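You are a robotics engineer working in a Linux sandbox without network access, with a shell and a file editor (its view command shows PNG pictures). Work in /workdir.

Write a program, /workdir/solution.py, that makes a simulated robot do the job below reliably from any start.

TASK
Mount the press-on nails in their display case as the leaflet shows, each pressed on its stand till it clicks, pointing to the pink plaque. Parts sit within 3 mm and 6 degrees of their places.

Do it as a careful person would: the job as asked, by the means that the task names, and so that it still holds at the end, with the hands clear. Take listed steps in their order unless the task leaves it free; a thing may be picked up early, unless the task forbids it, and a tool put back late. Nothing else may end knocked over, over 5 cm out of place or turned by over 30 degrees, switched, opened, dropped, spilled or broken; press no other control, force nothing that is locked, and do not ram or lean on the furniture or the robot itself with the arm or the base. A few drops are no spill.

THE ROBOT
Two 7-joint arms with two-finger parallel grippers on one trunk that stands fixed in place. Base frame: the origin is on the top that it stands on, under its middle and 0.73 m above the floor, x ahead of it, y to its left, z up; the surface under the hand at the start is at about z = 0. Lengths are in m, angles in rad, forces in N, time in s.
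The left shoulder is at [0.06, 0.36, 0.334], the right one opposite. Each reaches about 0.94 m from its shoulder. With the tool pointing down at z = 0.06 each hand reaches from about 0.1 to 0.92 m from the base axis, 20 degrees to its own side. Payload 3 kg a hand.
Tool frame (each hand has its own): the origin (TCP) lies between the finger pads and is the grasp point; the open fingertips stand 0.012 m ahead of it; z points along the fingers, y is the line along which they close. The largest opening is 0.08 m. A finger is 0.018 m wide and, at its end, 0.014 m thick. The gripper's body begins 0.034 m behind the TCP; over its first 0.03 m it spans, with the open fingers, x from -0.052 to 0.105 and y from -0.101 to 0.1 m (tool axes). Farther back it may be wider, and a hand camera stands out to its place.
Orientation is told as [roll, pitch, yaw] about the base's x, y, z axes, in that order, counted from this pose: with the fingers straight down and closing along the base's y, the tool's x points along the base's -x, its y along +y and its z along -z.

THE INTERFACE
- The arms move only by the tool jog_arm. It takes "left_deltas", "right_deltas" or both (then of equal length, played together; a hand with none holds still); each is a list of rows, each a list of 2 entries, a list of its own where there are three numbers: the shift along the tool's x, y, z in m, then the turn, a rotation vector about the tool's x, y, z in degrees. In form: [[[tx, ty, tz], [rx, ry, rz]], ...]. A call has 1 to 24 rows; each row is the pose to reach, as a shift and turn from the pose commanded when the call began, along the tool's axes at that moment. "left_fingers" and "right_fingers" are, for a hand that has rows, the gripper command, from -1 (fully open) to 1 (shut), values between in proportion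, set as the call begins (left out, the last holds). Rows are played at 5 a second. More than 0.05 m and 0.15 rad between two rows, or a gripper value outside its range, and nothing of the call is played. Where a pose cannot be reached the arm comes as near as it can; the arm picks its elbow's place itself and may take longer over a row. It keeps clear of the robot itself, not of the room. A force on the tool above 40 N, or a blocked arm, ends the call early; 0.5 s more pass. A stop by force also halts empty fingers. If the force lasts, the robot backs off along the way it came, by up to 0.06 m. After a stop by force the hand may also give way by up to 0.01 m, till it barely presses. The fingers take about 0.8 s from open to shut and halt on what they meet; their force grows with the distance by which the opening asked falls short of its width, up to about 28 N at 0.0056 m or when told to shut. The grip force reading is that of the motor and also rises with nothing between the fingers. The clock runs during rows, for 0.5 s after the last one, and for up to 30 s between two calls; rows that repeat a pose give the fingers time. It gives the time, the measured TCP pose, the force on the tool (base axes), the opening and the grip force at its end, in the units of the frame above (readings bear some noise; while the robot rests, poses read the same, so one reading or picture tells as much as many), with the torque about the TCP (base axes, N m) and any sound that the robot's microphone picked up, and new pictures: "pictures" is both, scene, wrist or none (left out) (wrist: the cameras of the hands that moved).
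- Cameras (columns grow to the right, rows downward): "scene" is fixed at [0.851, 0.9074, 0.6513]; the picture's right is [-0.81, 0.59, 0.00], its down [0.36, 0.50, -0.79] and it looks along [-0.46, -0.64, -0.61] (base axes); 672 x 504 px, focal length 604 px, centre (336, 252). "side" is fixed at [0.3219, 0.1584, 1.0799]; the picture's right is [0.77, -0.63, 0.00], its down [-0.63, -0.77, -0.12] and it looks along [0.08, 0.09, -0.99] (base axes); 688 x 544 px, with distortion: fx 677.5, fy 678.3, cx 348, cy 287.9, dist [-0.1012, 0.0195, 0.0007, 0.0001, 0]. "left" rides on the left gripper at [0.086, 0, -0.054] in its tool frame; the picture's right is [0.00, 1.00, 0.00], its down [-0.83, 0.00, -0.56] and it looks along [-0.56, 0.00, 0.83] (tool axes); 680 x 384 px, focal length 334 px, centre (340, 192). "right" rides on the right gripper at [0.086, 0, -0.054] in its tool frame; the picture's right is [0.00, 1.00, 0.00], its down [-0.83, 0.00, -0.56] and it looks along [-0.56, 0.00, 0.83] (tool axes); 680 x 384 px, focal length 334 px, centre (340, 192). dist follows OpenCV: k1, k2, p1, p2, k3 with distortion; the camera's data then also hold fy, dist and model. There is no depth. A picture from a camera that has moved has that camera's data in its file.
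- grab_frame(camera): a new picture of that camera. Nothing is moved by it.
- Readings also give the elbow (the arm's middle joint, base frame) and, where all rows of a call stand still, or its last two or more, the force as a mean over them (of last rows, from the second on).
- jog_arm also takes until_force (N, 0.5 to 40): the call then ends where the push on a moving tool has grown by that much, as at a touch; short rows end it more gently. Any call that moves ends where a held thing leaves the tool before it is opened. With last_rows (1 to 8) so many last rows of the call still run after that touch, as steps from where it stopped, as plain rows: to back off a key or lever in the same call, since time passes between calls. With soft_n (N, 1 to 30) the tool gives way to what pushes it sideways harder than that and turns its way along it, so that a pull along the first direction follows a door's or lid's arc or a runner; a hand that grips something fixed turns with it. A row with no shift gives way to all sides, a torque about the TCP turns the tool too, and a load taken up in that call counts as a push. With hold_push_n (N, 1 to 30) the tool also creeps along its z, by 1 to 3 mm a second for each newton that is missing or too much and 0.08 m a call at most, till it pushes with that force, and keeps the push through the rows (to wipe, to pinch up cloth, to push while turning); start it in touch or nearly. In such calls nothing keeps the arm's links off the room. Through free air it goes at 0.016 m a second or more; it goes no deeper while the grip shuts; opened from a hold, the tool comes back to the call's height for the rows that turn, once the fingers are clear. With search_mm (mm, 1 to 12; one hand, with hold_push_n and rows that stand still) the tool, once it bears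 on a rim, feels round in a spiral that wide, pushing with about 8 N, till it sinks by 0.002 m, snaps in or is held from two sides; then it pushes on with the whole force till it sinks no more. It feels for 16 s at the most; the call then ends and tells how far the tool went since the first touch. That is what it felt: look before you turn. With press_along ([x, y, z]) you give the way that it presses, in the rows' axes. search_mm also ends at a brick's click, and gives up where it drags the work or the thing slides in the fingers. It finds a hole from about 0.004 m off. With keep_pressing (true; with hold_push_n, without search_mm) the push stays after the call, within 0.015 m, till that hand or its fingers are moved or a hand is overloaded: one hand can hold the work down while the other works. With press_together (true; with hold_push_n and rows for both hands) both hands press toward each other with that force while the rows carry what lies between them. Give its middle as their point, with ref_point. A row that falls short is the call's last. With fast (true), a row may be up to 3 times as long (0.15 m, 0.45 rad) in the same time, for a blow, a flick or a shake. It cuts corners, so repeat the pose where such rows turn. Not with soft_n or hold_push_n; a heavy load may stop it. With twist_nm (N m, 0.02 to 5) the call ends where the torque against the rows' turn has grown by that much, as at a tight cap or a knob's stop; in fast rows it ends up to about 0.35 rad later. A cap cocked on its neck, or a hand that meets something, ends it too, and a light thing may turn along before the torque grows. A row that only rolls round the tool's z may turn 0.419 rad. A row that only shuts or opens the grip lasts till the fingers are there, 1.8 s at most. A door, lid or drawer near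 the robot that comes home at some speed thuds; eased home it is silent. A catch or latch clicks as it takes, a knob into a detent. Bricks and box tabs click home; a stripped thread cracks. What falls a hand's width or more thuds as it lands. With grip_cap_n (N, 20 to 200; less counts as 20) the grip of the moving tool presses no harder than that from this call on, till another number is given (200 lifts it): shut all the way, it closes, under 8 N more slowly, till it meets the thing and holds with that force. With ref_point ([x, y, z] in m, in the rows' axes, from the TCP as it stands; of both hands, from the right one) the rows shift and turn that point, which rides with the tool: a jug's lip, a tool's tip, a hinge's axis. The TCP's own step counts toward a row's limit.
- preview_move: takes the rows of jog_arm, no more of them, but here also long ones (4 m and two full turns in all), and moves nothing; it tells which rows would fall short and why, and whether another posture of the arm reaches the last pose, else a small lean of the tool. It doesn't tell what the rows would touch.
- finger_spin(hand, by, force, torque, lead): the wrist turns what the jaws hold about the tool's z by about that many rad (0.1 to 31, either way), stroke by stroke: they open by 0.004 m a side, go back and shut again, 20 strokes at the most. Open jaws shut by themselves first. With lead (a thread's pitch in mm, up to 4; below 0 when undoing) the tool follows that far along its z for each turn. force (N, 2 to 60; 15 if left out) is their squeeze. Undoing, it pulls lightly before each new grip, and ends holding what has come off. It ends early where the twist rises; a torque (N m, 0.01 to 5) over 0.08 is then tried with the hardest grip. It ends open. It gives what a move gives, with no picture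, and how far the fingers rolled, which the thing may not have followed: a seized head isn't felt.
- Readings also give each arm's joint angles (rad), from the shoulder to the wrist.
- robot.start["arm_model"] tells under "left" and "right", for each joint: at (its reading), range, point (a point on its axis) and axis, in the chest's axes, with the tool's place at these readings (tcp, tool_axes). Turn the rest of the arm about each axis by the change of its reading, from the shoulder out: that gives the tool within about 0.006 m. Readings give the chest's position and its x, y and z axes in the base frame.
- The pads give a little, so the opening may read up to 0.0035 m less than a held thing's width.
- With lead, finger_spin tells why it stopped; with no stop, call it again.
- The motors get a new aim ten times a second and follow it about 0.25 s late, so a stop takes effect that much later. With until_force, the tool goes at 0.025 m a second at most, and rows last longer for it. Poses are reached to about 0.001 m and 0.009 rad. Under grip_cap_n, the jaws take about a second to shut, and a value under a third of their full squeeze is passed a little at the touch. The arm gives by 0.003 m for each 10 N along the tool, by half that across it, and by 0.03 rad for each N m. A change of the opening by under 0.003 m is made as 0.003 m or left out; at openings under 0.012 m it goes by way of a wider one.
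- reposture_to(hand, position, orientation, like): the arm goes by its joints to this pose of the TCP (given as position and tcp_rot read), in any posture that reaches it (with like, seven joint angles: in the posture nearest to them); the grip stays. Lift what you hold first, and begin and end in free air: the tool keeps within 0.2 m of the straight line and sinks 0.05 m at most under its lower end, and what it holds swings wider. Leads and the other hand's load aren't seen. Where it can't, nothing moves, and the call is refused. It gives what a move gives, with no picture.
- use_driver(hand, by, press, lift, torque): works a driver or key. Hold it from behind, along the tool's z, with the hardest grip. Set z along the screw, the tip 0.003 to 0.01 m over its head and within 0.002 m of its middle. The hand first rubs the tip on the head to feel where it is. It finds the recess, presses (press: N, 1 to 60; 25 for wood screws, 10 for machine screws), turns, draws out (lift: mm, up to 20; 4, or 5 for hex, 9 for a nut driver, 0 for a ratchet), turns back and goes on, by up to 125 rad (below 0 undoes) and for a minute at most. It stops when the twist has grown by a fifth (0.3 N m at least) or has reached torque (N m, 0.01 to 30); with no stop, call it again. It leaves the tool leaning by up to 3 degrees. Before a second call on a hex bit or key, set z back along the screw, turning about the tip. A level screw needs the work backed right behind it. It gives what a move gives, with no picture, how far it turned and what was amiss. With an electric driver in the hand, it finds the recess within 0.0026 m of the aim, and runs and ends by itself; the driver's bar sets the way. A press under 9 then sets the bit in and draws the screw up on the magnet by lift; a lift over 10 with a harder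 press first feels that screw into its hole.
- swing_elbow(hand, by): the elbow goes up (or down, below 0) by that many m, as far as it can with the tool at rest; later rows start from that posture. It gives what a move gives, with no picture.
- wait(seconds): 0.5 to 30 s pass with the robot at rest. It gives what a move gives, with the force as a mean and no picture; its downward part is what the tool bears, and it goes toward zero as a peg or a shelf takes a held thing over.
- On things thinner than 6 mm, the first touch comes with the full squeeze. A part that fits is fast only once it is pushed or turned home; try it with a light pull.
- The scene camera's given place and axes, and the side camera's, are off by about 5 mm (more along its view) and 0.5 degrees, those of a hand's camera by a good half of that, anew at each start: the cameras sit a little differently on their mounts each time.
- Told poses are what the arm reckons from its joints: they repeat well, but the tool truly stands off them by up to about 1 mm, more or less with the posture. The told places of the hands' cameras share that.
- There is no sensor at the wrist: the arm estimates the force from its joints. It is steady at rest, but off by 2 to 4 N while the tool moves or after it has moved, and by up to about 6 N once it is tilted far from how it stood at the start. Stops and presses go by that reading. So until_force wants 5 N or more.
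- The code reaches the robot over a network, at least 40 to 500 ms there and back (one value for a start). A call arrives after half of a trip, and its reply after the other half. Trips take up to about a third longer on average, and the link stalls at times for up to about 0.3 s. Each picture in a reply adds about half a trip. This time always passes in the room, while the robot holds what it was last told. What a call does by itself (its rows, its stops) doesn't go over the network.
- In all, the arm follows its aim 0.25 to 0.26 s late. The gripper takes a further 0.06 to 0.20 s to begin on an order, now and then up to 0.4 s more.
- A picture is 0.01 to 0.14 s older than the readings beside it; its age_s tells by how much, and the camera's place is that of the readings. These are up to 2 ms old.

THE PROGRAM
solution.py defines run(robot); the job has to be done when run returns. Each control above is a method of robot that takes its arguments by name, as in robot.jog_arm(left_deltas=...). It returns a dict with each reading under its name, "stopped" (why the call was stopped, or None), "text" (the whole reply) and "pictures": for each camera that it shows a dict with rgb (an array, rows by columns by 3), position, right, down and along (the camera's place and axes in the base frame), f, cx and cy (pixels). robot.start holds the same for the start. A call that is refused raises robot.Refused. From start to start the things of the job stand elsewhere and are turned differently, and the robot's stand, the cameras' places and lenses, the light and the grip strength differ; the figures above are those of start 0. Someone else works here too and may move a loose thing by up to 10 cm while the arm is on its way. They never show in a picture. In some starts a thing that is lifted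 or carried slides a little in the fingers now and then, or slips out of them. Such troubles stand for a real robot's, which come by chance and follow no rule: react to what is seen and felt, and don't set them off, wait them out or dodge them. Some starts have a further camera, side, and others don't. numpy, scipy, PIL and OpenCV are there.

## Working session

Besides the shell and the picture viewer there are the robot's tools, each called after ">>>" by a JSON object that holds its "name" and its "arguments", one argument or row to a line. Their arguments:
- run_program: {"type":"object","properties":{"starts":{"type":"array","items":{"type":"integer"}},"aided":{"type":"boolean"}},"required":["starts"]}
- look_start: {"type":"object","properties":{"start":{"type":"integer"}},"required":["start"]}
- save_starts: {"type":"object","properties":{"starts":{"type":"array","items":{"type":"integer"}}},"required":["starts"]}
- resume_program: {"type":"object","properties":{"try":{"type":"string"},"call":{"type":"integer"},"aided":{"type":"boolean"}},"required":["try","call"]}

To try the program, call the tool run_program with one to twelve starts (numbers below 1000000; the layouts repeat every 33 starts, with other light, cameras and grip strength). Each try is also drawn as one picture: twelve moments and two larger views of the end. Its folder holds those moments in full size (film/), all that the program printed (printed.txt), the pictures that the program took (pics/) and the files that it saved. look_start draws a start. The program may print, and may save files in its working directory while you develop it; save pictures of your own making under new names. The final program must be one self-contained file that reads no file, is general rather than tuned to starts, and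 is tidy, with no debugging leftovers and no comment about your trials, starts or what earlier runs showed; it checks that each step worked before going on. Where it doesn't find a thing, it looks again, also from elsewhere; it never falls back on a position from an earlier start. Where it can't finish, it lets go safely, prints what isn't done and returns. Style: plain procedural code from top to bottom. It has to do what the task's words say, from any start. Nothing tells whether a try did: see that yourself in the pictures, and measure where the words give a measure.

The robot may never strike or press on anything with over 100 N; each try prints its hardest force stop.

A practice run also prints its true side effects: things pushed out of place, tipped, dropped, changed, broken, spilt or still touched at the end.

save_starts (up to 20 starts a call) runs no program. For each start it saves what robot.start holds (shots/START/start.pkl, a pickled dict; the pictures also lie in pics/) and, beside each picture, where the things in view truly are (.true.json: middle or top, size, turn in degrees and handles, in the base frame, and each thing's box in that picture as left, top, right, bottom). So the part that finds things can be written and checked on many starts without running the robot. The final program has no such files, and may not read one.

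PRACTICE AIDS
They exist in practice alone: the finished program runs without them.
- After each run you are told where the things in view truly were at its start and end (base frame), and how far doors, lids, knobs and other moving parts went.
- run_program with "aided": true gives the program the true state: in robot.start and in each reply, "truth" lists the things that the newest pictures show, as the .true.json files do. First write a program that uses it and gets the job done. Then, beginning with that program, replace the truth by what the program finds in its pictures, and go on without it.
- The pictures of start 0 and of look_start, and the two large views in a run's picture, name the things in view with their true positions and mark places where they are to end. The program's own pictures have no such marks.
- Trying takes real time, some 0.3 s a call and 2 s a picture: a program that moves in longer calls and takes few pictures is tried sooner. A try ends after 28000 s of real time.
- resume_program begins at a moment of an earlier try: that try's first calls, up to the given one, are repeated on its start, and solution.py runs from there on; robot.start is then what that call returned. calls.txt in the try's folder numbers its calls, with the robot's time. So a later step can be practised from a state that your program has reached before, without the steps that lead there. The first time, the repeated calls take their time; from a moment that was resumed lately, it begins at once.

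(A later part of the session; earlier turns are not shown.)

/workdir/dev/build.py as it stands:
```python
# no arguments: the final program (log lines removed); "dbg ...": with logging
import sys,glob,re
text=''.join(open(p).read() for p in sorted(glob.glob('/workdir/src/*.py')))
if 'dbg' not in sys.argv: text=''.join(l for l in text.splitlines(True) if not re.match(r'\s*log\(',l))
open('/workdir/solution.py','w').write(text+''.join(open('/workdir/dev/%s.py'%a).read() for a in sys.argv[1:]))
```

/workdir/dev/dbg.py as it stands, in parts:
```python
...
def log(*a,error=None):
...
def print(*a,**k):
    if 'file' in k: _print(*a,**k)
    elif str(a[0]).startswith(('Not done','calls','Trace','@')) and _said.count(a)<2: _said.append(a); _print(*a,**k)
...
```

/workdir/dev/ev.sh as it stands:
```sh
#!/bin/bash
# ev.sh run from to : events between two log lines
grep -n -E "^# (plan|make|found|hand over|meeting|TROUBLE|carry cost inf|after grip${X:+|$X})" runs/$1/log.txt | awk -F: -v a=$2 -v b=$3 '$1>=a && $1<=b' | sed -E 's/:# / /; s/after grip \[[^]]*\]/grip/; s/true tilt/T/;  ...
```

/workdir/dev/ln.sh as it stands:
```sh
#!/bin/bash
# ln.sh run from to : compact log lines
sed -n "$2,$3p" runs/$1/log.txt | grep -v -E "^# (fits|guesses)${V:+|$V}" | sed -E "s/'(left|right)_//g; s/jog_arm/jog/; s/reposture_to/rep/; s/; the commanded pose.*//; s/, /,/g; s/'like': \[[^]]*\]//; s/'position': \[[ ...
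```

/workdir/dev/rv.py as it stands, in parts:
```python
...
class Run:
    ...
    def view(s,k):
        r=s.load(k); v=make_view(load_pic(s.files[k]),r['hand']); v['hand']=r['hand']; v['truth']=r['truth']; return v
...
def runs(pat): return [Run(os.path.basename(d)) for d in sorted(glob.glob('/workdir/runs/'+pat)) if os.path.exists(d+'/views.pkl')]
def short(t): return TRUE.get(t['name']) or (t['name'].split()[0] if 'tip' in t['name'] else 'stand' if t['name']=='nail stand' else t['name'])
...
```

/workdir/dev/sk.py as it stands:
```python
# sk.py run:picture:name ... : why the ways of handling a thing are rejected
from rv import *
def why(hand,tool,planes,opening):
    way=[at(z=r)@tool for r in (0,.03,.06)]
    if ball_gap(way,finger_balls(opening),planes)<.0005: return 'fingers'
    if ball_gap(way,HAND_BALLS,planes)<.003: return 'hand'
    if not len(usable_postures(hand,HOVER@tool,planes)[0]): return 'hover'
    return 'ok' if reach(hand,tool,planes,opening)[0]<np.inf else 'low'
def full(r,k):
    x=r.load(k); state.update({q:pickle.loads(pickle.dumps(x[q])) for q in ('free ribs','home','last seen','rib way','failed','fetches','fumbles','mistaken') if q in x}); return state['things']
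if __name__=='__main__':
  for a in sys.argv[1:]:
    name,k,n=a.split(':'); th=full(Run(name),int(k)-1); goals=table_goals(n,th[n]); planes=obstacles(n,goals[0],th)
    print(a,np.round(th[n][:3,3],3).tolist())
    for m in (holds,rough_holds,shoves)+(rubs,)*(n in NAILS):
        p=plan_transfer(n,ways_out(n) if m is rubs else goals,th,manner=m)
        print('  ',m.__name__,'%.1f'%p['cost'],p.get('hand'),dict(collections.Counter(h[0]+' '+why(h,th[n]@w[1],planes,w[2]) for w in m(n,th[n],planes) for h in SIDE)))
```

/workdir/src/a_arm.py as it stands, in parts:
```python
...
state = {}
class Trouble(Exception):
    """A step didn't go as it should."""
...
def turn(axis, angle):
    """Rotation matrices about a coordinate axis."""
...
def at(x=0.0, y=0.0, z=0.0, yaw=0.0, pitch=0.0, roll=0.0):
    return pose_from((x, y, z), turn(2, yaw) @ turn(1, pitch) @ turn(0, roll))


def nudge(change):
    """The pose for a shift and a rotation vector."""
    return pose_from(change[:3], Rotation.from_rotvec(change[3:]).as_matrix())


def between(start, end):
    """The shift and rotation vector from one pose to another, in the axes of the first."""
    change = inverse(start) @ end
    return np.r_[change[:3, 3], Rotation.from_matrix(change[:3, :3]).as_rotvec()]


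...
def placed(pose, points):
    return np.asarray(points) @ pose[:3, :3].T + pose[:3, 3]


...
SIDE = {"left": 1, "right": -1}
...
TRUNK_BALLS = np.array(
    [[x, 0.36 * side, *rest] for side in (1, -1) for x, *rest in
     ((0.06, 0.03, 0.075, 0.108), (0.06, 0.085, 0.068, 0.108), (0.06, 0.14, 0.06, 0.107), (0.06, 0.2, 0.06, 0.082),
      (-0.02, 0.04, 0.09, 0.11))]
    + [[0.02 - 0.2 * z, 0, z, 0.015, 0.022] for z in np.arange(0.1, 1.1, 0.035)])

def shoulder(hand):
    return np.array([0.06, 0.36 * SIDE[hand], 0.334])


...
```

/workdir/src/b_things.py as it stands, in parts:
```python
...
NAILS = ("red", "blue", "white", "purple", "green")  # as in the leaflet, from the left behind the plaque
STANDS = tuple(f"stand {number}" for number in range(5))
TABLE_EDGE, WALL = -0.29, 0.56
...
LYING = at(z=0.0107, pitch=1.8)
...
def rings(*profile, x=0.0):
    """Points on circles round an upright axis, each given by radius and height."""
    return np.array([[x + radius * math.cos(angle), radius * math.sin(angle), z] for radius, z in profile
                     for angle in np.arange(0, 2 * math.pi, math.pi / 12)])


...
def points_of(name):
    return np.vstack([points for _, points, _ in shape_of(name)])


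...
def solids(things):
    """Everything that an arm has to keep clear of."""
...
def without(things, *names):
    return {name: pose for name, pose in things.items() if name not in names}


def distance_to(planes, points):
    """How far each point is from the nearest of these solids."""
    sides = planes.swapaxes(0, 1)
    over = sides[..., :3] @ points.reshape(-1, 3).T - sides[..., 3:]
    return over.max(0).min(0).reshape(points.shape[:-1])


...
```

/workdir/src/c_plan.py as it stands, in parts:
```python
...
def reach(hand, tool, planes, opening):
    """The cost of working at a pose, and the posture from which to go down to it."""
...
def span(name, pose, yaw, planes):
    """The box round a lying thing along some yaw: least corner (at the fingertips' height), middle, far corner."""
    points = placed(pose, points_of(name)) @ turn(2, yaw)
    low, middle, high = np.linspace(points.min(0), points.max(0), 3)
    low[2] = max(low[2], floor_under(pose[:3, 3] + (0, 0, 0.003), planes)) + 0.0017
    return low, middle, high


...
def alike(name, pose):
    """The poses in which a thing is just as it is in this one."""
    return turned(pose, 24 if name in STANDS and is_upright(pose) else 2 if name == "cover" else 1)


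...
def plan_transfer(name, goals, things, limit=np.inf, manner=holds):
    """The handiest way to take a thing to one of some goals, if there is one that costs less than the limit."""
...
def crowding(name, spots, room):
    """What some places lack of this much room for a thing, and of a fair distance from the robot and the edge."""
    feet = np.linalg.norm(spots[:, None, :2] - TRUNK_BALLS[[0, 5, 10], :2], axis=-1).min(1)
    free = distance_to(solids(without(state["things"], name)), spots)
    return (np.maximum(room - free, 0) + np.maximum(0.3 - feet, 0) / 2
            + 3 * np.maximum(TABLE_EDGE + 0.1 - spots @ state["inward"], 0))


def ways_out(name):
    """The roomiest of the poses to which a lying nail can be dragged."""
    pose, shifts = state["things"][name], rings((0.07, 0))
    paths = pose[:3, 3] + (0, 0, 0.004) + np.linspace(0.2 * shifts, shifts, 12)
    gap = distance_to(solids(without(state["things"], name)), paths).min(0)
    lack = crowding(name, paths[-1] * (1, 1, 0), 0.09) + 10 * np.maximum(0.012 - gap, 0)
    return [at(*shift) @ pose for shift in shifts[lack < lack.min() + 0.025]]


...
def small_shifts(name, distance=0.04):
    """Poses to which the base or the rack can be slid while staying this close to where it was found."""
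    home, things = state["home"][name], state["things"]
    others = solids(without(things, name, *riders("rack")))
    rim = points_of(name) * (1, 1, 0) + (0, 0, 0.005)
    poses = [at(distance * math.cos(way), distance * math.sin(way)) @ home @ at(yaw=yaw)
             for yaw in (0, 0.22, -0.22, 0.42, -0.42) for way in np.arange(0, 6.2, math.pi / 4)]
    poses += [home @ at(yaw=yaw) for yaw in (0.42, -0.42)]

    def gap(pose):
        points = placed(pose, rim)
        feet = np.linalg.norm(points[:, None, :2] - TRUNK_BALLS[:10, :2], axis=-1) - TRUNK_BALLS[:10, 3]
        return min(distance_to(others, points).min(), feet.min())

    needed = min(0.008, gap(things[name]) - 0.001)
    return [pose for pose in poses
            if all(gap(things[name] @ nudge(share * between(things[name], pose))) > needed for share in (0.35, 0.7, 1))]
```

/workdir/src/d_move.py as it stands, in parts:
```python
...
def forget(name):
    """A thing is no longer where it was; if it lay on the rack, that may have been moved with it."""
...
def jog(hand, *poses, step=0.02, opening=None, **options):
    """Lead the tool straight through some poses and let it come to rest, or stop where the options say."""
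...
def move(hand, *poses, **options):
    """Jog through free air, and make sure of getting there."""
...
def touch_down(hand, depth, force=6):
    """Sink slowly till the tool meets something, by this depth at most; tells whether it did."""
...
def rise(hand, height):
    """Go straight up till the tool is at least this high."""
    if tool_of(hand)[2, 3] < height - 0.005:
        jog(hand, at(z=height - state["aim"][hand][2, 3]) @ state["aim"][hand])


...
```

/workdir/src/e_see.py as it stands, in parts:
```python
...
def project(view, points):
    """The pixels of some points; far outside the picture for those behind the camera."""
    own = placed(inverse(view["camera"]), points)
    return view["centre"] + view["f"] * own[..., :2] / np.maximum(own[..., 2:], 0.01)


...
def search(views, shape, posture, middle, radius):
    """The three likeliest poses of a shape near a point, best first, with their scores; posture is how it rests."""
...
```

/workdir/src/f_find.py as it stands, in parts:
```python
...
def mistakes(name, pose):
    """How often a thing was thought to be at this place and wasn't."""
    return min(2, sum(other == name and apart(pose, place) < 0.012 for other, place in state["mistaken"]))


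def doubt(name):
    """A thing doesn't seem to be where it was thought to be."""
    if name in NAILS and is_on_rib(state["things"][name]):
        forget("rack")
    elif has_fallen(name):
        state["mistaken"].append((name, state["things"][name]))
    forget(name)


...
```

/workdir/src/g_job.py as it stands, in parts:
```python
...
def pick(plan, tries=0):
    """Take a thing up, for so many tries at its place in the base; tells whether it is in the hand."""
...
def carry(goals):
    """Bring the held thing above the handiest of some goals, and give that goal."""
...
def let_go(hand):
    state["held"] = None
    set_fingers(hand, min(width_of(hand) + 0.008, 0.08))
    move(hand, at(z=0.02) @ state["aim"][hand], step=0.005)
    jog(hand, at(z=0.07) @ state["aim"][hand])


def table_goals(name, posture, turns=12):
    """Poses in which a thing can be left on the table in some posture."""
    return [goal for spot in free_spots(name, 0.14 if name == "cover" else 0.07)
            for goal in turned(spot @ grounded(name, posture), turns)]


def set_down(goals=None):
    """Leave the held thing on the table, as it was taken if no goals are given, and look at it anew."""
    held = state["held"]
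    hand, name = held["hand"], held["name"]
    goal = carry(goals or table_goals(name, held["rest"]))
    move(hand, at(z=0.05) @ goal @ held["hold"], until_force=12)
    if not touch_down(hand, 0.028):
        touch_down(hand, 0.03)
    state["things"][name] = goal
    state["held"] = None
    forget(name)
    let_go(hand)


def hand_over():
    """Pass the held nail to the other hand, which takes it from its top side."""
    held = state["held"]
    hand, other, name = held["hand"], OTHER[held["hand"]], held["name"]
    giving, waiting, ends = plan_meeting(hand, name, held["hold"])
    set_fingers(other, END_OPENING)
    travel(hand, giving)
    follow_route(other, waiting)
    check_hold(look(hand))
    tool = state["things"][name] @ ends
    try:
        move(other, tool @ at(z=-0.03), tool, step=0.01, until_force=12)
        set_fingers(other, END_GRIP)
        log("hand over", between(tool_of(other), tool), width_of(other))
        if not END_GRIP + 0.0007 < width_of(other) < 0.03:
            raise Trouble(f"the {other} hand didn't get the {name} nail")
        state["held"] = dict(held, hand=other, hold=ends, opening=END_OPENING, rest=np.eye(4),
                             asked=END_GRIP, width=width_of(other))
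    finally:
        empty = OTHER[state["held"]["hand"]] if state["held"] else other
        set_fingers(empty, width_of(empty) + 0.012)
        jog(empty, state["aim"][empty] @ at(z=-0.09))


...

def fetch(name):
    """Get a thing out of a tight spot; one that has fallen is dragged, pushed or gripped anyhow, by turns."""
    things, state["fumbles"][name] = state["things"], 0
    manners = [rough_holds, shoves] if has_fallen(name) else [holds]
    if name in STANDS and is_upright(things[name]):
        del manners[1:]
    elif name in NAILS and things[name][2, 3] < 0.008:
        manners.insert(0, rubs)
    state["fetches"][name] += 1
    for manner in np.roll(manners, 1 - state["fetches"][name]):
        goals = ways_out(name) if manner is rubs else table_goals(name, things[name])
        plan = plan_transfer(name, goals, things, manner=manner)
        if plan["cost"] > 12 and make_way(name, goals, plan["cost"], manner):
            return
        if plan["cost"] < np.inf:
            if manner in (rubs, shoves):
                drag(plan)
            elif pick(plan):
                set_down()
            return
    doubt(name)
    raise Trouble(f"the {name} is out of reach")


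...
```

```bash
cd /workdir && W=120 dev/ev.sh 055_start535 200 820 60 | grep -v "found rack"; W=150 dev/ln.sh 055_start535 750 765; echo; W=150 dev/ln.sh 055_start530 556 565;  W=150 dev/ln.sh 055_start530 826 838
```

```text
202 plan stand 3 right cost 2.4 lean -0.25
216 grip 0.0107 asked 0 holds
219 TROUBLE stand in hole 4 the stand 3 slipped out of the fingers
229 found stand 3 | err 0.9 -0.8 -1.2 yaw 0 tilt 101 T 103
239 make way stand 3 inf -> 30.0 None
240 plan stand 3 right cost 5.7 lean -0.00
256 grip 0.0109 asked 0 rough_holds
278 found stand 3 | err -1.0 -1.2 -1.3 yaw 0 tilt 103 T 103
288 plan stand 3 left cost 8.3 lean 0.60
301 grip 0.0109 asked 0 holds
307 TROUBLE stand in hole 4 the stand 3 slipped out of the fingers
315 found stand 3 | err -0.3 -1.8 -1.1 yaw 0 tilt 102 T 103
325 make way stand 3 inf -> 2.9 stand 3
326 plan stand 3 left cost 0.3 lean -0.00
339 grip 0.0109 asked 0 holds
358 found stand 3 | err 2.2 0.4 -0.9 yaw 0 tilt 101 T 103
368 plan stand 3 left cost 1.6 lean -0.42
381 grip 0.0105 asked 0 holds
387 TROUBLE stand in hole 4 the stand 3 slipped out of the fingers
395 found stand 3 | err -1.5 1.1 -1.0 yaw 0 tilt 102 T 103
402 found stand 3 | err -0.5 1.9 -1.3 yaw 0 tilt 103 T 103
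412 make way stand 3 inf -> 30.0 None
413 plan shoves stand 3 left cost 7.9 lean 0.30
439 found stand 3 | err 0.7 0.3 -1.6 yaw 0 tilt 103 T 103
449 plan stand 3 left cost 1.9 lean -0.42
462 grip 0.0105 asked 0 holds
480 found stand 3 | err -0.4 -0.3 1.1 yaw 0 tilt 0 T 0
490 plan stand 3 right cost 0.7 lean -0.00
506 grip 0.0111 asked 0 holds
535 plan stand 4 right cost 2.7 lean -0.25
549 grip 0.0111 asked 0 holds
582 plan red left cost 1.3 lean 0.15
590 TROUBLE red nail the red isn't where it was
605 found red | err -0.5 -0.1 -0.1 yaw 180 tilt 180 T 180
617 make way red inf -> 30.0 None
618 plan red left cost 5.5 lean 0.30
631 grip 0.0257 asked 0.0256 rough_holds
633 TROUBLE red nail the fingers didn't get the red
649 found red | err -0.7 0.3 0.0 yaw 179 tilt 180 T 180
661 make way red inf -> 30.0 None
662 plan shoves red right cost 7.7 lean 0.30
693 found red | err -0.6 1.0 -5.9 yaw 172 tilt 180 T 151
705 make way red inf -> 30.0 None
706 plan shoves red left cost 4.4 lean -0.00
732 found red | err -0.5 0.1 0.0 yaw -179 tilt 180 T 180
744 plan red left cost 0.2 lean -0.00
757 grip 0.0153 asked 0.0107 holds
760 meeting cost 2.6
764 TROUBLE red nail the red slipped out of the fingers
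786 found red | err -0.9 -0.1 0.3 yaw -178 tilt 180 T 180
787 TROUBLE red nail can't find the red
802 found red | err -0.7 -0.5 0.4 yaw -179 tilt 180 T 180
814 make way red inf -> 30.0 None
815 make way red inf -> 30.0 None
816 make way red inf -> 30.0 None
410 jog l {(6,[[0.0001,0.0005,0.0701]),uf: 12} [0.3014,-0.0041,0.0331] [-0.002,0.0,-1.058] F [-0.6,1.0,0.8] w 0.0253
411 picture 114 left
# confirm red 0.89 moved [-0.0 0.1 0.1 0.0 -0.0 0.1] | err -0.1 0.3 -0.2 yaw -180 tilt 180 T 180
412 jog l {(7,[[-0.0001,-0.0001,0.0201]),uf: 12} [0.3014,-0.0041,0.0132] [-0.002,0.0,-1.059] F [-0.8,-0.3,-1.5] w 0.0253
# before grip [-0.0 -0.6 -0.2 -0.1 0.0 0.3]
413 jog l {(2,[[0.0,0.0,0.0]),fingers': 0.732} [0.3015,-0.0041,0.0132] [-0.002,0.0,-1.068] F [-0.3,0.6,-0.6] w 0.0153
# after grip [0.0 -0.7 -0.2 -0.1 0.0 -0.2] 0.0153 asked 0.0107 holds
414 jog l {(5,[[0.0,-0.0,-0.012])} [0.3015,-0.0039,0.0256] [-0.002,0.0,-1.068] F [1.3,0.5,-1.9] w 0.0153
415 jog l {(5,[[0.0,-0.0,-0.078])} [0.3011,-0.004,0.1038] [-0.002,0.0,-1.066] F [1.0,-0.1,-0.7] w 0.0153
# meeting cost 2.6
416 jog r {(2,[[0.0,0.0,0.0]),fingers': -0.05} [0.3241,-0.3204,0.3304] [0.005,0.007,0.748] F [1.5,0.0,0.4] w 0.0418
417 rep l {} [0.4319,0.1821,0.1493] [-0.36,0.286,-0.504] F [-0.7,-1.1,-0.1] w 0.0153
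418 rep l {} [0.3974,0.2927,0.1688] [-1.573,0.577,0.003] F [2.1,1.2,0.1] w 0.0111 ['heard: thud','stopped (left hand): the held thing left the tool
# TROUBLE red nail the red slipped out of the fingers
419 jog l {(2,[[0.0,0.0,0.0]),fingers': -1.0} [0.3974,0.2925,0.1688] [-1.573,0.577,0.003] F [2.2,1.0,0.1] w 0.0801

299 picture 72 left
# confirm blue 0.68 moved [-0.1 0.4 -0.0 0.0 0.0 0.7] | err -0.4 -0.0 0.1 yaw 1 tilt 0 T 1
300 jog l {(5,[[-0.0106,-0.0005,0.0692]),uf: 12} [0.2938,0.1173,0.0357] [0.009,0.148,-1.797] F [1.5,2.8,7.4] w 0.042
301 picture 73 left
# confirm blue 0.45 moved [-0.0 -0.1 0.1 -0.0 0.0 -0.4] | err -0.3 -0.1 0.2 yaw 1 tilt 0 T 1
302 jog l {(5,[[-0.003,0.0001,0.0197]),uf: 12} [0.2938,0.1161,0.0343] [0.021,0.143,-1.792] F [2.3,1.7,3.1] w 0.042 ['F passed its limit at 42 N (the r
# TROUBLE blue nail the left hand fell short: F passed its limit at 42 N (the readings are from after the stop)
303 jog l {(6,[[0.0122,0.0018,-0.0848])} [0.2945,0.1156,0.1214] [0.019,0.145,-1.794] F [2.0,2.5,-0.8] w 0.042
# askew? 0.36 tilt 0.02 width change 0.00
# confirm base 0.69 moved [0.2 0.2 0.3 -0.0 0.0 -0.0] | err -0.5 0.3 6.4 yaw -0 tilt 0 T 0
449 jog l {(5,[[0.0175,-0.0,0.0622]),uf: 12} [0.2118,-0.1969,0.0836] [-0.001,-0.274,-1.918] F [-0.7,0.0,1.4] w 0.0129
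450 picture 103 left
# in hand purple 0.35 0.11 moved [-0.1 -0.1 0.0 1.0 0.0 -1.5] | err 0.3 -1.0 0.9 yaw -2 tilt 0 T 14
# askew? 0.36 tilt 0.40 width change 0.00
# confirm base 0.56 moved [-0.2 0.0 -0.0 -0.0 0.0 0.1] | err -0.3 0.2 6.4 yaw -0 tilt 0 T 0
451 jog l {(6,[[0.0039,0.0003,0.0142]),uf: 8} [0.2125,-0.1971,0.0799] [-0.002,-0.274,-1.909] F [2.6,3.0,2.5] w 0.0129 ["F 
# TROUBLE purple nail the left hand fell short: F 
452 jog l {(4,[[-0.0109,-0.0001,-0.0386])} [0.2117,-0.1966,0.1196] [-0.002,-0.274,-1.911] F [1.1,2.7,-0.8] w 0.0129
```

```bash
cd /workdir/dev && cat > st4.py <<'EOF'
# slips: where they happened and how far the thing went
from rv import *
import itertools
out=[]; picks=collections.Counter()
for pat in sys.argv[1:]:
  for r in runs(pat):
    L=r.log; pic=-1; grip=None; row=[]; np_=0
    for i,l in enumerate(L):
        m=re.match(r'\d+ picture (\d+)',l)
        if m: pic=int(m[1])-1
        if l.startswith('# plan '): pl=l.split()[2]
        if l.startswith('# after grip'): grip=float(l.split(']')[1].split()[0]); gi=i; np_+=1; picks[pl if pl not in NAILS else 'ends' if grip>.024 else 'sides']+=1
        if l.startswith('# hand over'): grip=.0276; gi=i; picks['ends']+=1
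        m=re.search(r'the (stand \d|\w+) slipped',l)
        if m:
            p,rot=[np.array(eval(x)) for x in re.search(r'-> \S+ (\[[^]]*\]) (\[[^]]*\])',L[i-1]).groups()]; n=m[1].split()[0]
            q=None
            for x in r.recs[pic+1:pic+12]:
                ts=[t for t in x['truth'] or [] if short(t)==n and (n!='stand' or t['tilt']>20 or np.linalg.norm(np.array(t['centre'][:2])-p[:2])<.03)]
                if ts: q=np.array(ts[0]['centre']); break
            calls=sum(1 for z in L[gi:i] if not z.startswith('#'))
            row.append('%s%s c%d z%.0f %s d%s'%(n[:2],'E' if grip>.024 and n in NAILS else '',calls,p[2]*100,'H' if abs(rot[0])>.7 else '','%.0f'%(100*np.linalg.norm((q-p)[:2])) if q is not None else '?'))
    if row: print(r.d[-3:],np_,' | '.join(row))
print(picks)
EOF
python3 st4.py '049_*' '050_*' '051_*' '052_*' '054_*' '055_*' 2>&1 | tail -50
```

```text
472 15 st c2 z11  d5 | wh c3 z14  d13
476 16 st c2 z11  d? | st c4 z13  d1
479 19 st c4 z13  d10 | st c2 z11  d5
483 17 grE c4 z13  d1
485 25 st c4 z13  d24 | st c2 z11  d5 | pu c3 z12  d32
489 16 bl c10 z3  d4 | wh c12 z7  d11
490 16 re c4 z13  d26 | co c5 z15  d?
493 21 st c2 z11  d0 | st c4 z12  d8
496 18 st c5 z7  d6 | wh c5 z10  d5
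497 23 st c4 z12  d13 | st c2 z10  d0 | co c2 z13  d0
498 22 st c2 z11  d10 | st c4 z13  d8 | reE c3 z10  d0 | reE c6 z2  d1
514 21 st c2 z10  d5 | st c2 z11  d8 | st c3 z14  d5 | st c5 z4  d3
515 16 st c2 z11  d2 | re c2 z12  d2
516 17 wh c8 z7  d6
518 15 co c2 z14  d0
519 21 st c60 z12  d0
521 29 re c4 z7  d6 | re c4 z11  d19 | reE c4 z13  d3 | blE c23 z11  d1
522 15 st c8 z15  d23
530 9 st c2 z11  d4 | st c4 z10  d5
530 20 st c2 z11  d5
535 13 st c2 z11  d3 | st c4 z14  d7 | st c4 z12  d7 | re c5 z17 H d27
538 18 st c3 z13  d20 | re c5 z13  d10
Counter({'stand': 424, 'sides': 418, 'ends': 83, 'cover': 81, 'rack': 53, 'base': 42})
```

```bash
cd /workdir/dev && cat > ortho.py <<'EOF'
# ortho.py run:pic:cx:cy ... : pictures laid flat on the table, with the feet's circles
from rv import *
ims=[]
for a in sys.argv[1:]:
    name,k,cx,cy=a.split(':'); r=Run(name); v=r.view(int(k)-1); cx,cy=float(cx),float(cy)
    g=np.arange(-.2,.2,.001); X,Y=np.meshgrid(cx+g,cy-g); P=np.stack([X,Y,0*X+float(os.environ.get('H',0))],-1).reshape(-1,3)
    uv=project(v,P).reshape(400,400,2).astype(np.float32)
    im=cv2.remap(np.ascontiguousarray(v['rgb'][...,::-1]).astype(np.uint8),uv[...,0],uv[...,1],cv2.INTER_LINEAR)
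    for b in TRUNK_BALLS[[0,4,5,9]]: cv2.circle(im,(int((b[0]-cx)*1000+200),int(200-(b[1]-cy)*1000)),int(b[3]*1000),(0,160,0),1)
    for s in (1,-1): cv2.circle(im,(int((.06-cx)*1000+200),int(200-(s*.36-cy)*1000)),107,(255,0,0),1)
    ims.append(im)
cv2.imwrite('/tmp/v.png',np.hstack(ims))
EOF
grep -n "picture" ../runs/055_start535/log.txt | awk -F: '$1>760 && $1<840' | tr '\n' ' ' | cut -c1-600; python3 ortho.py 054_start530:56:0.06:-0.33 054_start530:59:0.06:-0.33 055_start535:123:0.06:0.33
```

```text
767:421 picture 115 left 769:423 picture 116 left 773:425 picture 117 left 775:427 picture 118 left 777:429 picture 119 left 779:431 picture 120 left 781:433 picture 121 left 783:435 picture 122 left 789:437 picture 123 left 791:439 picture 124 left 793:441 picture 125 left 795:443 picture 126 left 797:445 picture 127 left 799:447 picture 128 left 804:449 picture 129 left 806:451 picture 130 left 820:453 picture 131 left 822:455 picture 132 left 824:457 picture 133 left 826:459 picture 134 left 828:461 picture 135 left 830:463 picture 136 left 835:465 picture 137 left 837:467 picture 138 left 
```

View /tmp/v.png

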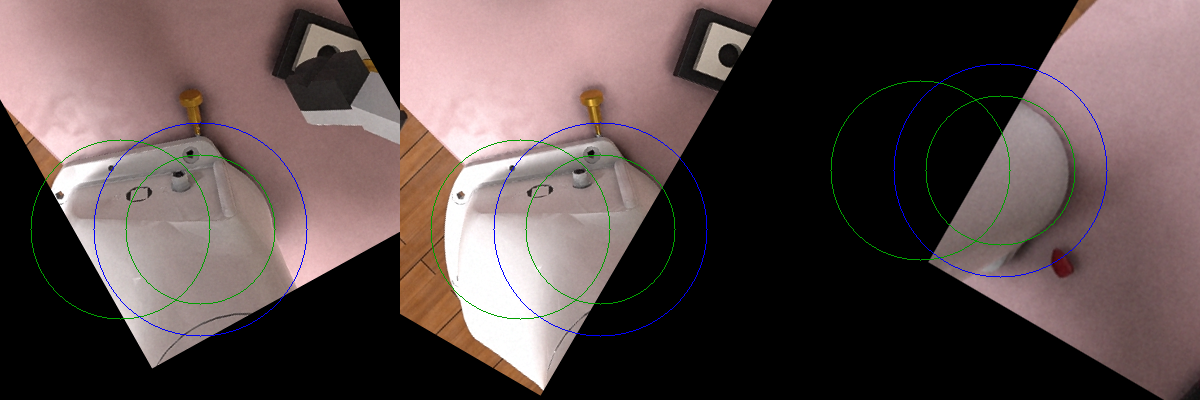

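```bash
cd /workdir && sed -n 1,94p src/b_things.py && grep -n "^def at" -A6 src/a_arm.py
```

```text
# ---------------------------------------------------------------- the things

NAILS = ("red", "blue", "white", "purple", "green")  # as in the leaflet, from the left behind the plaque
STANDS = tuple(f"stand {number}" for number in range(5))
TABLE_EDGE, WALL = -0.29, 0.56
PITCH = 0.038
PLINTH = 0.014
ON_RIB = 0.0302
ON_STAND = 0.058
END_OPENING, END_GRIP = 0.042, 0.0256  # the openings to ask before and for a grip on a nail's ends
LYING = at(z=0.0107, pitch=1.8)


def box(length, width, bottom, top, y=0.0):
    """Points along the long edges of a box."""
    return np.array([[x, y + side * width / 2, z] for x in np.linspace(-length / 2, length / 2, 9)
                     for side in (-1, 1) for z in (bottom, top)])


def rings(*profile, x=0.0):
    """Points on circles round an upright axis, each given by radius and height."""
    return np.array([[x + radius * math.cos(angle), radius * math.sin(angle), z] for radius, z in profile
                     for angle in np.arange(0, 2 * math.pi, math.pi / 12)])


def part(tint, points, wall=0.0):
    """A convex piece of a shape. A flat one tops a wall this high, or is the mouth of a hole if below 0."""
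    return tint, points, wall


def shell(tint, width, stations=slice(None)):
    """The two halves of a nail, which arches over its x and points along its -y."""
    outline = ((0.0148, 0.42), (0.0125, 0.75), (0.009, 0.95), (0.003, 1), (-0.003, 0.94), (-0.0075, 0.77),
               (-0.011, 0.56), (-0.015, 0.17))
    half = np.array([[out * width / 2, y, top - 0.0064 * out ** 1.6 - 4.8 * y ** 2]
                     for y, share in outline[stations] for out in np.linspace(0, share, 4) for top in (0.003, 0.0039)])
    return [part(tint, half), part(tint, half * (-1, 1, 1))]


def finger_pads(width):
    corners = ((0.0091, -0.0054), (0.0089, 0.0092), (0.0057, 0.012))
    pad = np.array([[way * x, width / 2 + y, z] for x, z in corners
                    for way, back in ((1, 0.0093), (-1, 0.0081)) for y in (0.0002, back)])
    return [part("dark", pad), part("dark", pad * (1, -1, 1))]


# Each shape lists its parts from the bottom up.
SHAPES = {
    "leaflet": [part("pale", box(0.42, 0.193, 0, 0)),
                part("pale", np.vstack([box(0.42, 0.193, 0, 0), box(0.42, 0.04, 0.265, 0.265, 0.0765)]))],
    "base": [part("dark", box(0.2255, 0.0695, PLINTH, PLINTH), PLINTH),
             part("plaque", box(0.101, 0.007, PLINTH, PLINTH, -0.0307), PLINTH),
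             part("white", box(0.2032, 0.0472, 0.021, 0.021), 0.007)]
    + [part("dark", rings((0.0112, 0.021), x=index * PITCH), -0.007) for index in range(-2, 3)],
    "rack": [part("wood", box(0.124, 0.16, 0.01, 0.01), 0.003)],
    "cover": [part("cover", box(0.21, 0.054, 0, 0.068))],
    "stand": [part("gold", rings((0.011, 0.0011), (0.011, 0.0075))),
              part("gold", rings((0.006, 0.0075), (0.006, 0.0295), (0.0025, 0.033))),
              part("gold", rings((0.0024, 0.033), (0.0024, 0.043))),
              part("white", rings((0.0026, 0.043), (0.0026, 0.0444), (0.0012, 0.047)))],
    "red": shell("red", 0.0177),
    "blue": shell("blue", 0.0149),
    "white": shell("snow", 0.0161),
    "purple": shell("purple", 0.0149, slice(6)) + shell("snow", 0.0149, slice(5, None)),
    "green": shell("green", 0.0137)}
RIB = box(0.009, 0.035, -0.02, 0.002)  # with some room round it
RIBS = [at(x, side * y, ON_RIB) for side in (1, -1)  # where a rib may stand on the rack, whichever way round that is
        for x, y in ((-0.04, 0.05), (0, 0.05), (0.04, 0.05), (-0.022, 0.04), (0.022, 0.04))]
COVER_RIM = ([part("rim", box(0.2102, 0.003, 0, 0.0027, side * 0.0257)) for side in (1, -1)]
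             + [part("rim", box(0.003, 0.0544, 0, 0.0027) + (side * 0.1036, 0, 0)) for side in (1, -1)])


def shape_of(name):
    return SHAPES[name.split()[0]]


def points_of(name):
    return np.vstack([points for _, points, _ in shape_of(name)])


def is_upright(pose):
    return pose[2, 2] > 0.9


def grounded(name, pose):
    """A thing in the posture that it has in this pose, at the origin and touching the table."""
    return pose_from((0, 0, -(points_of(name) @ pose[2, :3]).min()), pose[:3, :3])


def seat(index):
    """Where a stand belongs, in the base's axes."""
    return at((index - 2) * PITCH, 0, PLINTH)
38:def at(x=0.0, y=0.0, z=0.0, yaw=0.0, pitch=0.0, roll=0.0):
39-    return pose_from((x, y, z), turn(2, yaw) @ turn(1, pitch) @ turn(0, roll))
40-
41-
42-def nudge(change):
43-    """The pose for a shift and a rotation vector."""
44-    return pose_from(change[:3], Rotation.from_rotvec(change[3:]).as_matrix())
```

```bash
cd /workdir && python3 - <<'EOF'
import sys; sys.path.insert(0,'/workdir/dev'); from ed import *
sub(A,'''

def shoulder(hand):''','''# Circles that cover the ground under the arms' feet: place, radius.
FEET = np.array([[x, y * side, radius] for side in (1, -1)
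                 for x, y, radius in ((0.06, 0.36, 0.075), (-0.02, 0.36, 0.09), (0.052, 0.295, 0.03))])


def shoulder(hand):''')
sub(C,'''def ways_out(name):''','''def clearance(points, planes):
    """How far some points on the table stay from these solids and from the arms' feet."""
    feet = np.linalg.norm(points[:, None, :2] - FEET[:, :2], axis=-1) - FEET[:, 2]
    return min(distance_to(planes, points).min(), feet.min())


def plan_sweep(name):
    """Where to set the cover down so as to push a lying thing with its side, and that push."""
    things, pose, options = state["things"], state["things"][name], []
    planes, best = solids(without(things, name, "cover")), {"cost": np.inf}
    swept = np.array([[x, y, 0.005] for x in np.linspace(-0.105, 0.105, 22) for y in np.linspace(-0.027, 0.117, 15)])
    for way, side, overlap in itertools.product(np.arange(0, 6.2, math.pi / 12), (1, -1), (0.025, 0.015, 0.005)):
        low, middle, _ = span(name, pose, way, planes)
        start = at(yaw=way) @ at(low[0] - 0.035, middle[1] + side * (0.105 - overlap), 0, -math.pi / 2)
        if clearance(placed(start, swept), planes) > 0.004:
            push = at(*0.09 * start[:3, 1])
            lack = crowding(name, (push @ pose)[None, :3, 3] * (1, 1, 0), 0.05)[0]
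            options.append((200 * (lack + 0.025 - overlap), start, push))
    for extra, start, push in sorted(options, key=lambda option: option[0]):
        plan = plan_transfer("cover", alike("cover", start), things, best["cost"] - extra)
        if plan["cost"] < np.inf:
            plan["cost"] += extra + reach(plan["hand"], push @ plan["goal"] @ plan["hold"], planes, 0.056)[0]
            best = min(best, dict(plan, push=push), key=lambda option: option["cost"])
    return best


def ways_out(name):''')
cut(C,'''
    def gap(pose):
        points = placed(pose, rim)''','''    return [pose for pose in poses
''','''    needed = min(0.008, clearance(placed(things[name], rim), others) - 0.001)

    def gap(pose, share):
        return clearance(placed(things[name] @ nudge(share * between(things[name], pose)), rim), others)

''')
sub(C,'''    return [pose for pose in poses
            if all(gap(things[name] @ nudge(share * between(things[name], pose))) > needed for share in (0.35, 0.7, 1))]''',
'''    return [pose for pose in poses if all(gap(pose, share) > needed for share in (0.35, 0.7, 1))]''')
EOF
python3 dev/build.py dbg; cd dev; cat > /tmp/t4.py <<'EOF'
import sys; sys.path.insert(0,'/workdir/dev')
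from sk import *
import time
def show(p): return '-' if p['cost']==np.inf else '%.0f%s x%.0f l%.1f'%(p['cost'],p['hand'][0],100*p['hold'][0,3],math.asin((p['pose']@p['hold'])[2,0]))
for a in ("054_start530:58:stand 4","055_start535:130:red"):
    name,k,n=a.split(':'); th=full(Run(name),int(k)-1); t=time.time(); p=plan_sweep(n); print(a,show(p),p.get('push',np.eye(4))[:2,3].round(3),round(time.time()-t))
    rng=np.random.default_rng(1); out=[]; s=SIDE[state['near']]
    for i in range(24):
        d=rng.uniform(.085,.14); b=-s*rng.uniform(-1.0,2.0); p=(.06+d*math.cos(b),s*.36+d*math.sin(b),0)
        th[n]=at(*p,rng.uniform(0,6.3))@(LYING@at(z=-.023) if n in STANDS else at(z=.003)@at(pitch=math.pi*(i%2)))
        if n in STANDS: th[n][2,3]=LYING[2,3]
        if clearance(placed(th[n],points_of(n)),solids(without(th,n)))<-.004: continue
        out.append('%.3f %.1f %s'%(d,-s*b,show(plan_sweep(n))))
    print(' | '.join(sorted(out,key=lambda o:float(o.split()[1]))))
EOF
python3 /tmp/t4.py
```

```text
054_start530:58:stand 4 26l x0 l-0.0 [-0.09  0.  ] 0
0.100 -1.0 22r x-6 l-0.5 | 0.096 -0.8 25r x-6 l-0.5 | 0.113 -0.7 17r x-6 l-0.5 | 0.110 -0.6 17r x-6 l-0.5 | 0.100 -0.5 24r x-6 l-0.5 | 0.138 -0.5 17r x-3 l-0.5 | 0.128 -0.4 16r x-6 l-0.5 | 0.096 -0.2 - | 0.118 -0.2 - | 0.137 -0.1 - | 0.131 0.2 - | 0.100 0.5 - | 0.113 0.5 - | 0.087 0.6 - | 0.128 0.8 - | 0.088 0.9 - | 0.097 0.9 - | 0.138 1.2 - | 0.103 1.4 - | 0.125 1.5 - | 0.132 1.6 - | 0.113 1.9 28l x0 l0.2
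055_start535:130:red - [0. 0.] 0
0.100 -1.0 23l x-6 l-0.4 | 0.096 -0.8 23l x-6 l-0.4 | 0.113 -0.7 19l x-6 l-0.4 | 0.110 -0.6 19l x-6 l-0.4 | 0.100 -0.5 21l x-6 l-0.4 | 0.138 -0.5 15l x-3 l-0.4 | 0.128 -0.4 15l x-6 l-0.4 | 0.096 -0.2 23l x-6 l-0.4 | 0.118 -0.2 18l x-6 l-0.4 | 0.137 -0.1 14l x-6 l-0.4 | 0.131 0.2 15l x-6 l-0.4 | 0.100 0.5 - | 0.113 0.5 - | 0.087 0.6 - | 0.128 0.8 - | 0.088 0.9 - | 0.097 0.9 - | 0.138 1.2 - | 0.087 1.3 - | 0.103 1.4 21r x-0 l-0.0 | 0.125 1.5 16r x-0 l-0.0 | 0.132 1.6 16r x-0 l-0.0 | 0.113 1.9 25r x0 l0.2
```

```bash
cd /workdir/dev && cat > /tmp/t5.py <<'EOF'
import sys; sys.path.insert(0,'/workdir/dev')
from sk import *
import time
RIM=np.array([[x,y,.005] for x in np.linspace(-.105,.105,18) for y in (-.027,0,.027)])
def cands(name,pose,planes,kind):
    for way in np.arange(0,6.2,math.pi/12):
        low,mid,high=span(name,pose,way,planes); W=at(yaw=way)
        if kind=='side':
            for side,ov,L in itertools.product((1,-1),(.025,.015,.005),(.06,.09)):
                s=W@at(low[0]-.035,mid[1]+side*(.105-ov),0,-math.pi/2); yield s,L*W[:3,0],(L-.008)*W[:3,0]
        if kind=='end':
            for off,L in itertools.product((0,.012,-.012,.022,-.022),(.06,.09,.12)):
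                s=W@at(low[0]-.113,mid[1]+off); yield s,L*W[:3,0],(L-.008)*W[:3,0]
        if kind=='trap' and high[1]-low[1]<.04:
            s=W@at(low[0]+.097,mid[1]); slack=.024-(high[1]-low[1])/2
            for b,L in itertools.product(np.linspace(-1.57,1.57,7),(.05,.08)):
                t=L*np.array([math.cos(b),math.sin(b),0]); d=t-np.clip(t,(-1,-slack,0),(.005,slack,0))
                yield s,W[:3,:3]@t,W[:3,:3]@d
def feas(name,kind):
    th=state['things']; pose=th[name]; planes=solids(without(th,name,'cover')); k=0
    for s,t,d in cands(name,pose,planes,kind):
        e=pose[:3,3]*(1,1,0)+d
        if np.linalg.norm(e[:2]-(.06,.36*SIDE[state['near']]))<.15 or distance_to(planes,e[None])[0]<.025 or e@state['inward']<TABLE_EDGE+.05 or e[0]<0: continue
        if clearance((placed(s,RIM)+np.linspace(0*t,t,8)[:,None]).reshape(-1,3),planes)<.004: continue
        k+=1
        if k>25: break
        p=plan_transfer('cover',alike('cover',s),th,14)
        if p['cost']<np.inf and reach(p['hand'],at(*t)@p['goal']@p['hold'],planes,.056)[0]<10: return 1
    return 0
n=sys.argv[1]; tot=collections.Counter(); rng=np.random.default_rng(2)
for d_ in sorted(glob.glob('/workdir/runs/05[245]_*'))[:33]:
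    r=Run(os.path.basename(d_)); ks=[k for k,x in enumerate(r.recs) if len(x['placed'])==(5 if n in NAILS else 3) and not x['held'] and len(x['things'])==14]
    if not ks: continue
    th=full(r,ks[0]); s=SIDE[state['near']]; m=n if n in NAILS else next(x for x in STANDS if x not in state['placed'])
    for i in range(4):
        d=rng.uniform(.083,.135); b=-s*rng.uniform(-.3,1.7); p=(.06+d*math.cos(b),s*.36+d*math.sin(b),0)
        th[m]=at(*p,rng.uniform(0,6.3))@(LYING@at(z=-.023) if m in STANDS else at(z=.003)@at(pitch=math.pi*(i%2)))
        if m in STANDS: th[m][2,3]=LYING[2,3]
        if clearance(placed(th[m],points_of(m)),solids(without(th,m)))<-.004: continue
        tot[tuple(feas(m,k) for k in ('side','end','trap'))]+=1
print(n,'side end trap',sorted(tot.items()))
EOF
(timeout 570 python3 /tmp/t5.py "stand" > /tmp/o1 2>&1 &  timeout 570 python3 /tmp/t5.py red > /tmp/o2 2>&1; wait); tail -n3 /tmp/o1 /tmp/o2
```

```text
==> /tmp/o1 <==
stand side end trap [((0, 0, 0), 58), ((0, 0, 1), 10), ((0, 1, 0), 6), ((0, 1, 1), 6), ((1, 0, 0), 1), ((1, 0, 1), 10), ((1, 1, 1), 9)]

==> /tmp/o2 <==
red side end trap [((0, 0, 0), 58), ((0, 0, 1), 14), ((0, 1, 0), 1), ((0, 1, 1), 11), ((1, 0, 0), 1), ((1, 0, 1), 18), ((1, 1, 0), 1), ((1, 1, 1), 11)]
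```

```bash
cd /workdir && python3 - <<'EOF'
import sys; sys.path.insert(0,'/workdir/dev'); from ed import *
cut(C,'def plan_sweep(name):','def ways_out(name):','''def plan_sweep(name):
    """How to set one end of the cover down over a lying thing, and the pull that takes that to a roomier place."""
    things, pose, options = state["things"], state["things"][name], []
    planes, best = solids(without(things, name, "cover")), {"cost": np.inf}
    rim = np.array([[x, y, 0.005] for x in np.linspace(-0.105, 0.105, 18) for y in (-0.027, 0, 0.027)])
    pulls = np.array([pull for pull in rings((0.04, 0), (0.07, 0), (0.13, 0))[::2] if pull[0] > -0.001])
    for way in np.arange(0, 6.2, math.pi / 24):
        low, middle, high = span(name, pose, way, planes)
        start, slack = at(yaw=way) @ at(low[0] + 0.097, middle[1]), 0.024 - high[1] + middle[1]
        shifts = (pulls - pulls.clip(-slack, slack) * (0, 1, 0)) @ turn(2, -way)
        lack = crowding(name, (pose[:3, 3] + [*shifts, (0, 0, 0)]) * (1, 1, 0), 0.05)
        for pull, shift, left in zip(pulls @ turn(2, -way), shifts, lack):
            swept = (placed(start, rim) + np.linspace(0 * pull, pull, 12)[:, None]).reshape(-1, 3)
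            if slack > 0.004 and left < lack[-1] - 0.01 and clearance(swept, planes) > 0.004:
                options.append((200 * left, start, at(*pull), at(*shift) @ pose))
    for extra, start, pull, end in sorted(options, key=lambda option: option[0])[:60]:
        plan = plan_transfer("cover", alike("cover", start), things, best["cost"] - extra)
        if plan["cost"] < np.inf:
            plan["cost"] += extra + reach(plan["hand"], pull @ plan["goal"] @ plan["hold"], planes, 0.056)[0]
            best = min(best, dict(plan, pull=pull, end=end), key=lambda option: option["cost"])
    return best


''')
EOF
python3 dev/build.py dbg; cd dev; cat > /tmp/t6.py <<'EOF'
import sys; sys.path.insert(0,'/workdir/dev')
from sk import *
import time
def after(m,p):
    if p['cost']==np.inf: return '-'
    th=state['things']; keep=th[m]; th[m]=p['end']; g=table_goals(m,th[m])
    ok=any(plan_transfer(m,ways_out(m) if x is rubs else g,th,manner=x)['cost']<np.inf for x in (rough_holds,)+(rubs,)*(m in NAILS)+(shoves,))
    res='+' if ok else '2' if plan_sweep(m)['cost']<np.inf else 'x'
    th[m]=keep; return res
n=sys.argv[1]; tot=collections.Counter(); rng=np.random.default_rng(2); T=[]
a="054_start530:58:stand 4" if n=='stand' else "055_start535:130:red"
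name,k,m=a.split(':'); th=full(Run(name),int(k)-1); p=plan_sweep(m); print(a,p['cost'],after(m,p),p.get('end',np.eye(4))[:2,3].round(3))
for d_ in sorted(glob.glob('/workdir/runs/05[245]_*'))[:33]:
    r=Run(os.path.basename(d_)); ks=[k for k,x in enumerate(r.recs) if len(x['placed'])==(5 if n in NAILS else 3) and not x['held'] and len(x['things'])==14]
    if not ks: continue
    th=full(r,ks[0]); s=SIDE[state['near']]; m=n if n in NAILS else next(x for x in STANDS if x not in state['placed']); o=''
    for i in range(4):
        d=rng.uniform(.083,.135); b=-s*rng.uniform(-.3,1.7); p=(.06+d*math.cos(b),s*.36+d*math.sin(b),0)
        th[m]=at(*p,rng.uniform(0,6.3))@(LYING@at(z=-.023) if m in STANDS else at(z=.003)@at(pitch=math.pi*(i%2)))
        if m in STANDS: th[m][2,3]=LYING[2,3]
        if clearance(placed(th[m],points_of(m)),solids(without(th,m)))<-.004: continue
        t=time.time(); p=plan_sweep(m); T.append(time.time()-t); o+=after(m,p)
    tot.update(o); print(int(d_[-3:])%33,o,end=' | ',flush=True)
print(tot,np.mean(T),max(T))
EOF
(timeout 570 python3 /tmp/t6.py "stand" > /tmp/o1 2>&1 &  timeout 570 python3 /tmp/t6.py red > /tmp/o2 2>&1; wait); tail -n5 /tmp/o1 /tmp/o2
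```

```text
==> /tmp/o1 <==
054_start530:58:stand 4 inf - [0. 0.]
13 --- | 14 --+ | 15 -++ | 16 ++- | 17 -+ | 18 -+ | 19 -- | 20 +- | 21 +-++ | 22 --+ | 23 --+ | 24 +++ | 25 -+- | 26 --+ | 27 +++- | 28 +-+- | 29 ++-- | 30 +++ | 31 -+- | 32 ---- | 0 -+- | 1 +--- | 2 ---+ | 3 --- | 2 --- | 4 --- | 5 ++-- | 6 -+ | 7 -+- | 8 --+- | 9 +- | 10 -++ | 11 - | Counter({'-': 60, '+': 40}) 0.9700517082214355 9.195137739181519

==> /tmp/o2 <==
055_start535:130:red 12.905993708376776 + [0.21 0.19]
13 ---+ | 14 --+- | 15 ++ | 16 +-++ | 17 --+ | 18 ---+ | 19 +-+ | 20 -++- | 21 +-++ | 22 2-+ | 23 -++- | 24 +++ | 25 -++- | 26 ++-+ | 27 +-++ | 28 --+- | 29 +++- | 30 -+++ | 31 +-+- | 32 -+-- | 0 ++- | 1 +--- | 3 --+ | 2 -++ | 4 --+ | 5 --+- | 6 +++- | 7 -++- | 8 -+-- | 9 - | 10 +++- | 11 -+-+ | Counter({'+': 59, '-': 55, '2': 1}) 1.0541702602220617 10.245634317398071
```

```bash
cd /workdir && python3 - <<'EOF'
import sys; sys.path.insert(0,'/workdir/dev'); from ed import *
cut(G,'def set_down(goals=None):','def hand_over():','''def lower(goals):
    """Bring the held thing down onto the table at the handiest of some goals, and give that goal."""
    held, goal = state["held"], carry(goals)
    move(held["hand"], at(z=0.05) @ goal @ held["hold"], until_force=12)
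    if not touch_down(held["hand"], 0.028):
        touch_down(held["hand"], 0.03)
    return goal


def set_down(goals=None):
    """Leave the held thing on the table, as it was taken if no goals are given, and look at it anew."""
    held = state["held"]
    state["things"][held["name"]] = lower(goals or table_goals(held["name"], held["rest"]))
    state["held"] = None
    forget(held["name"])
    let_go(held["hand"])


''')
sub(G,'''def fetch(name):''','''def sweep_out(name):
    """Set the cover over a lying thing that no hand can reach, and draw the thing out with it."""
    plan = plan_sweep(name)
    log("plan sweep", name, "cost %.1f" % plan["cost"], state["things"][name][:2, 3], plan.get("end", np.eye(4))[:2, 3])
    if plan["cost"] == np.inf or not pick(plan):
        return
    hand = plan["hand"]
    lower([plan["goal"]])
    log("cover at", state["things"]["cover"][:3, 3])
    state["things"][name] = plan["end"]
    jog(hand, plan["pull"] @ state["aim"][hand], step=0.007, until_force=12)
    jog(hand, at(z=0.04) @ state["aim"][hand], step=0.005)
    rise(hand, 0.16)
    set_down()


def fetch(name):''')
sub(G,'''            return
    doubt(name)
    raise Trouble(f"the {name} is out of reach")''','''            return
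    if mistakes(name, things[name]) and things[name][2, 3] < 0.012:
        sweep_out(name)
    doubt(name)
    raise Trouble(f"the {name} is out of reach")''')
EOF
grep -n "mistakes\|doubt(" src/*.py
```

```text
src/f_find.py:143:def mistakes(name, pose):
src/f_find.py:148:def doubt(name):
src/f_find.py:162:    fits = [(agreement(views, shape, pose) - 0.1 * mistakes(name, pose), pose) for pose in fits]
src/f_find.py:254:        doubt(name)
src/g_job.py:196:    if mistakes(name, things[name]) and things[name][2, 3] < 0.012:
src/g_job.py:198:    doubt(name)
```

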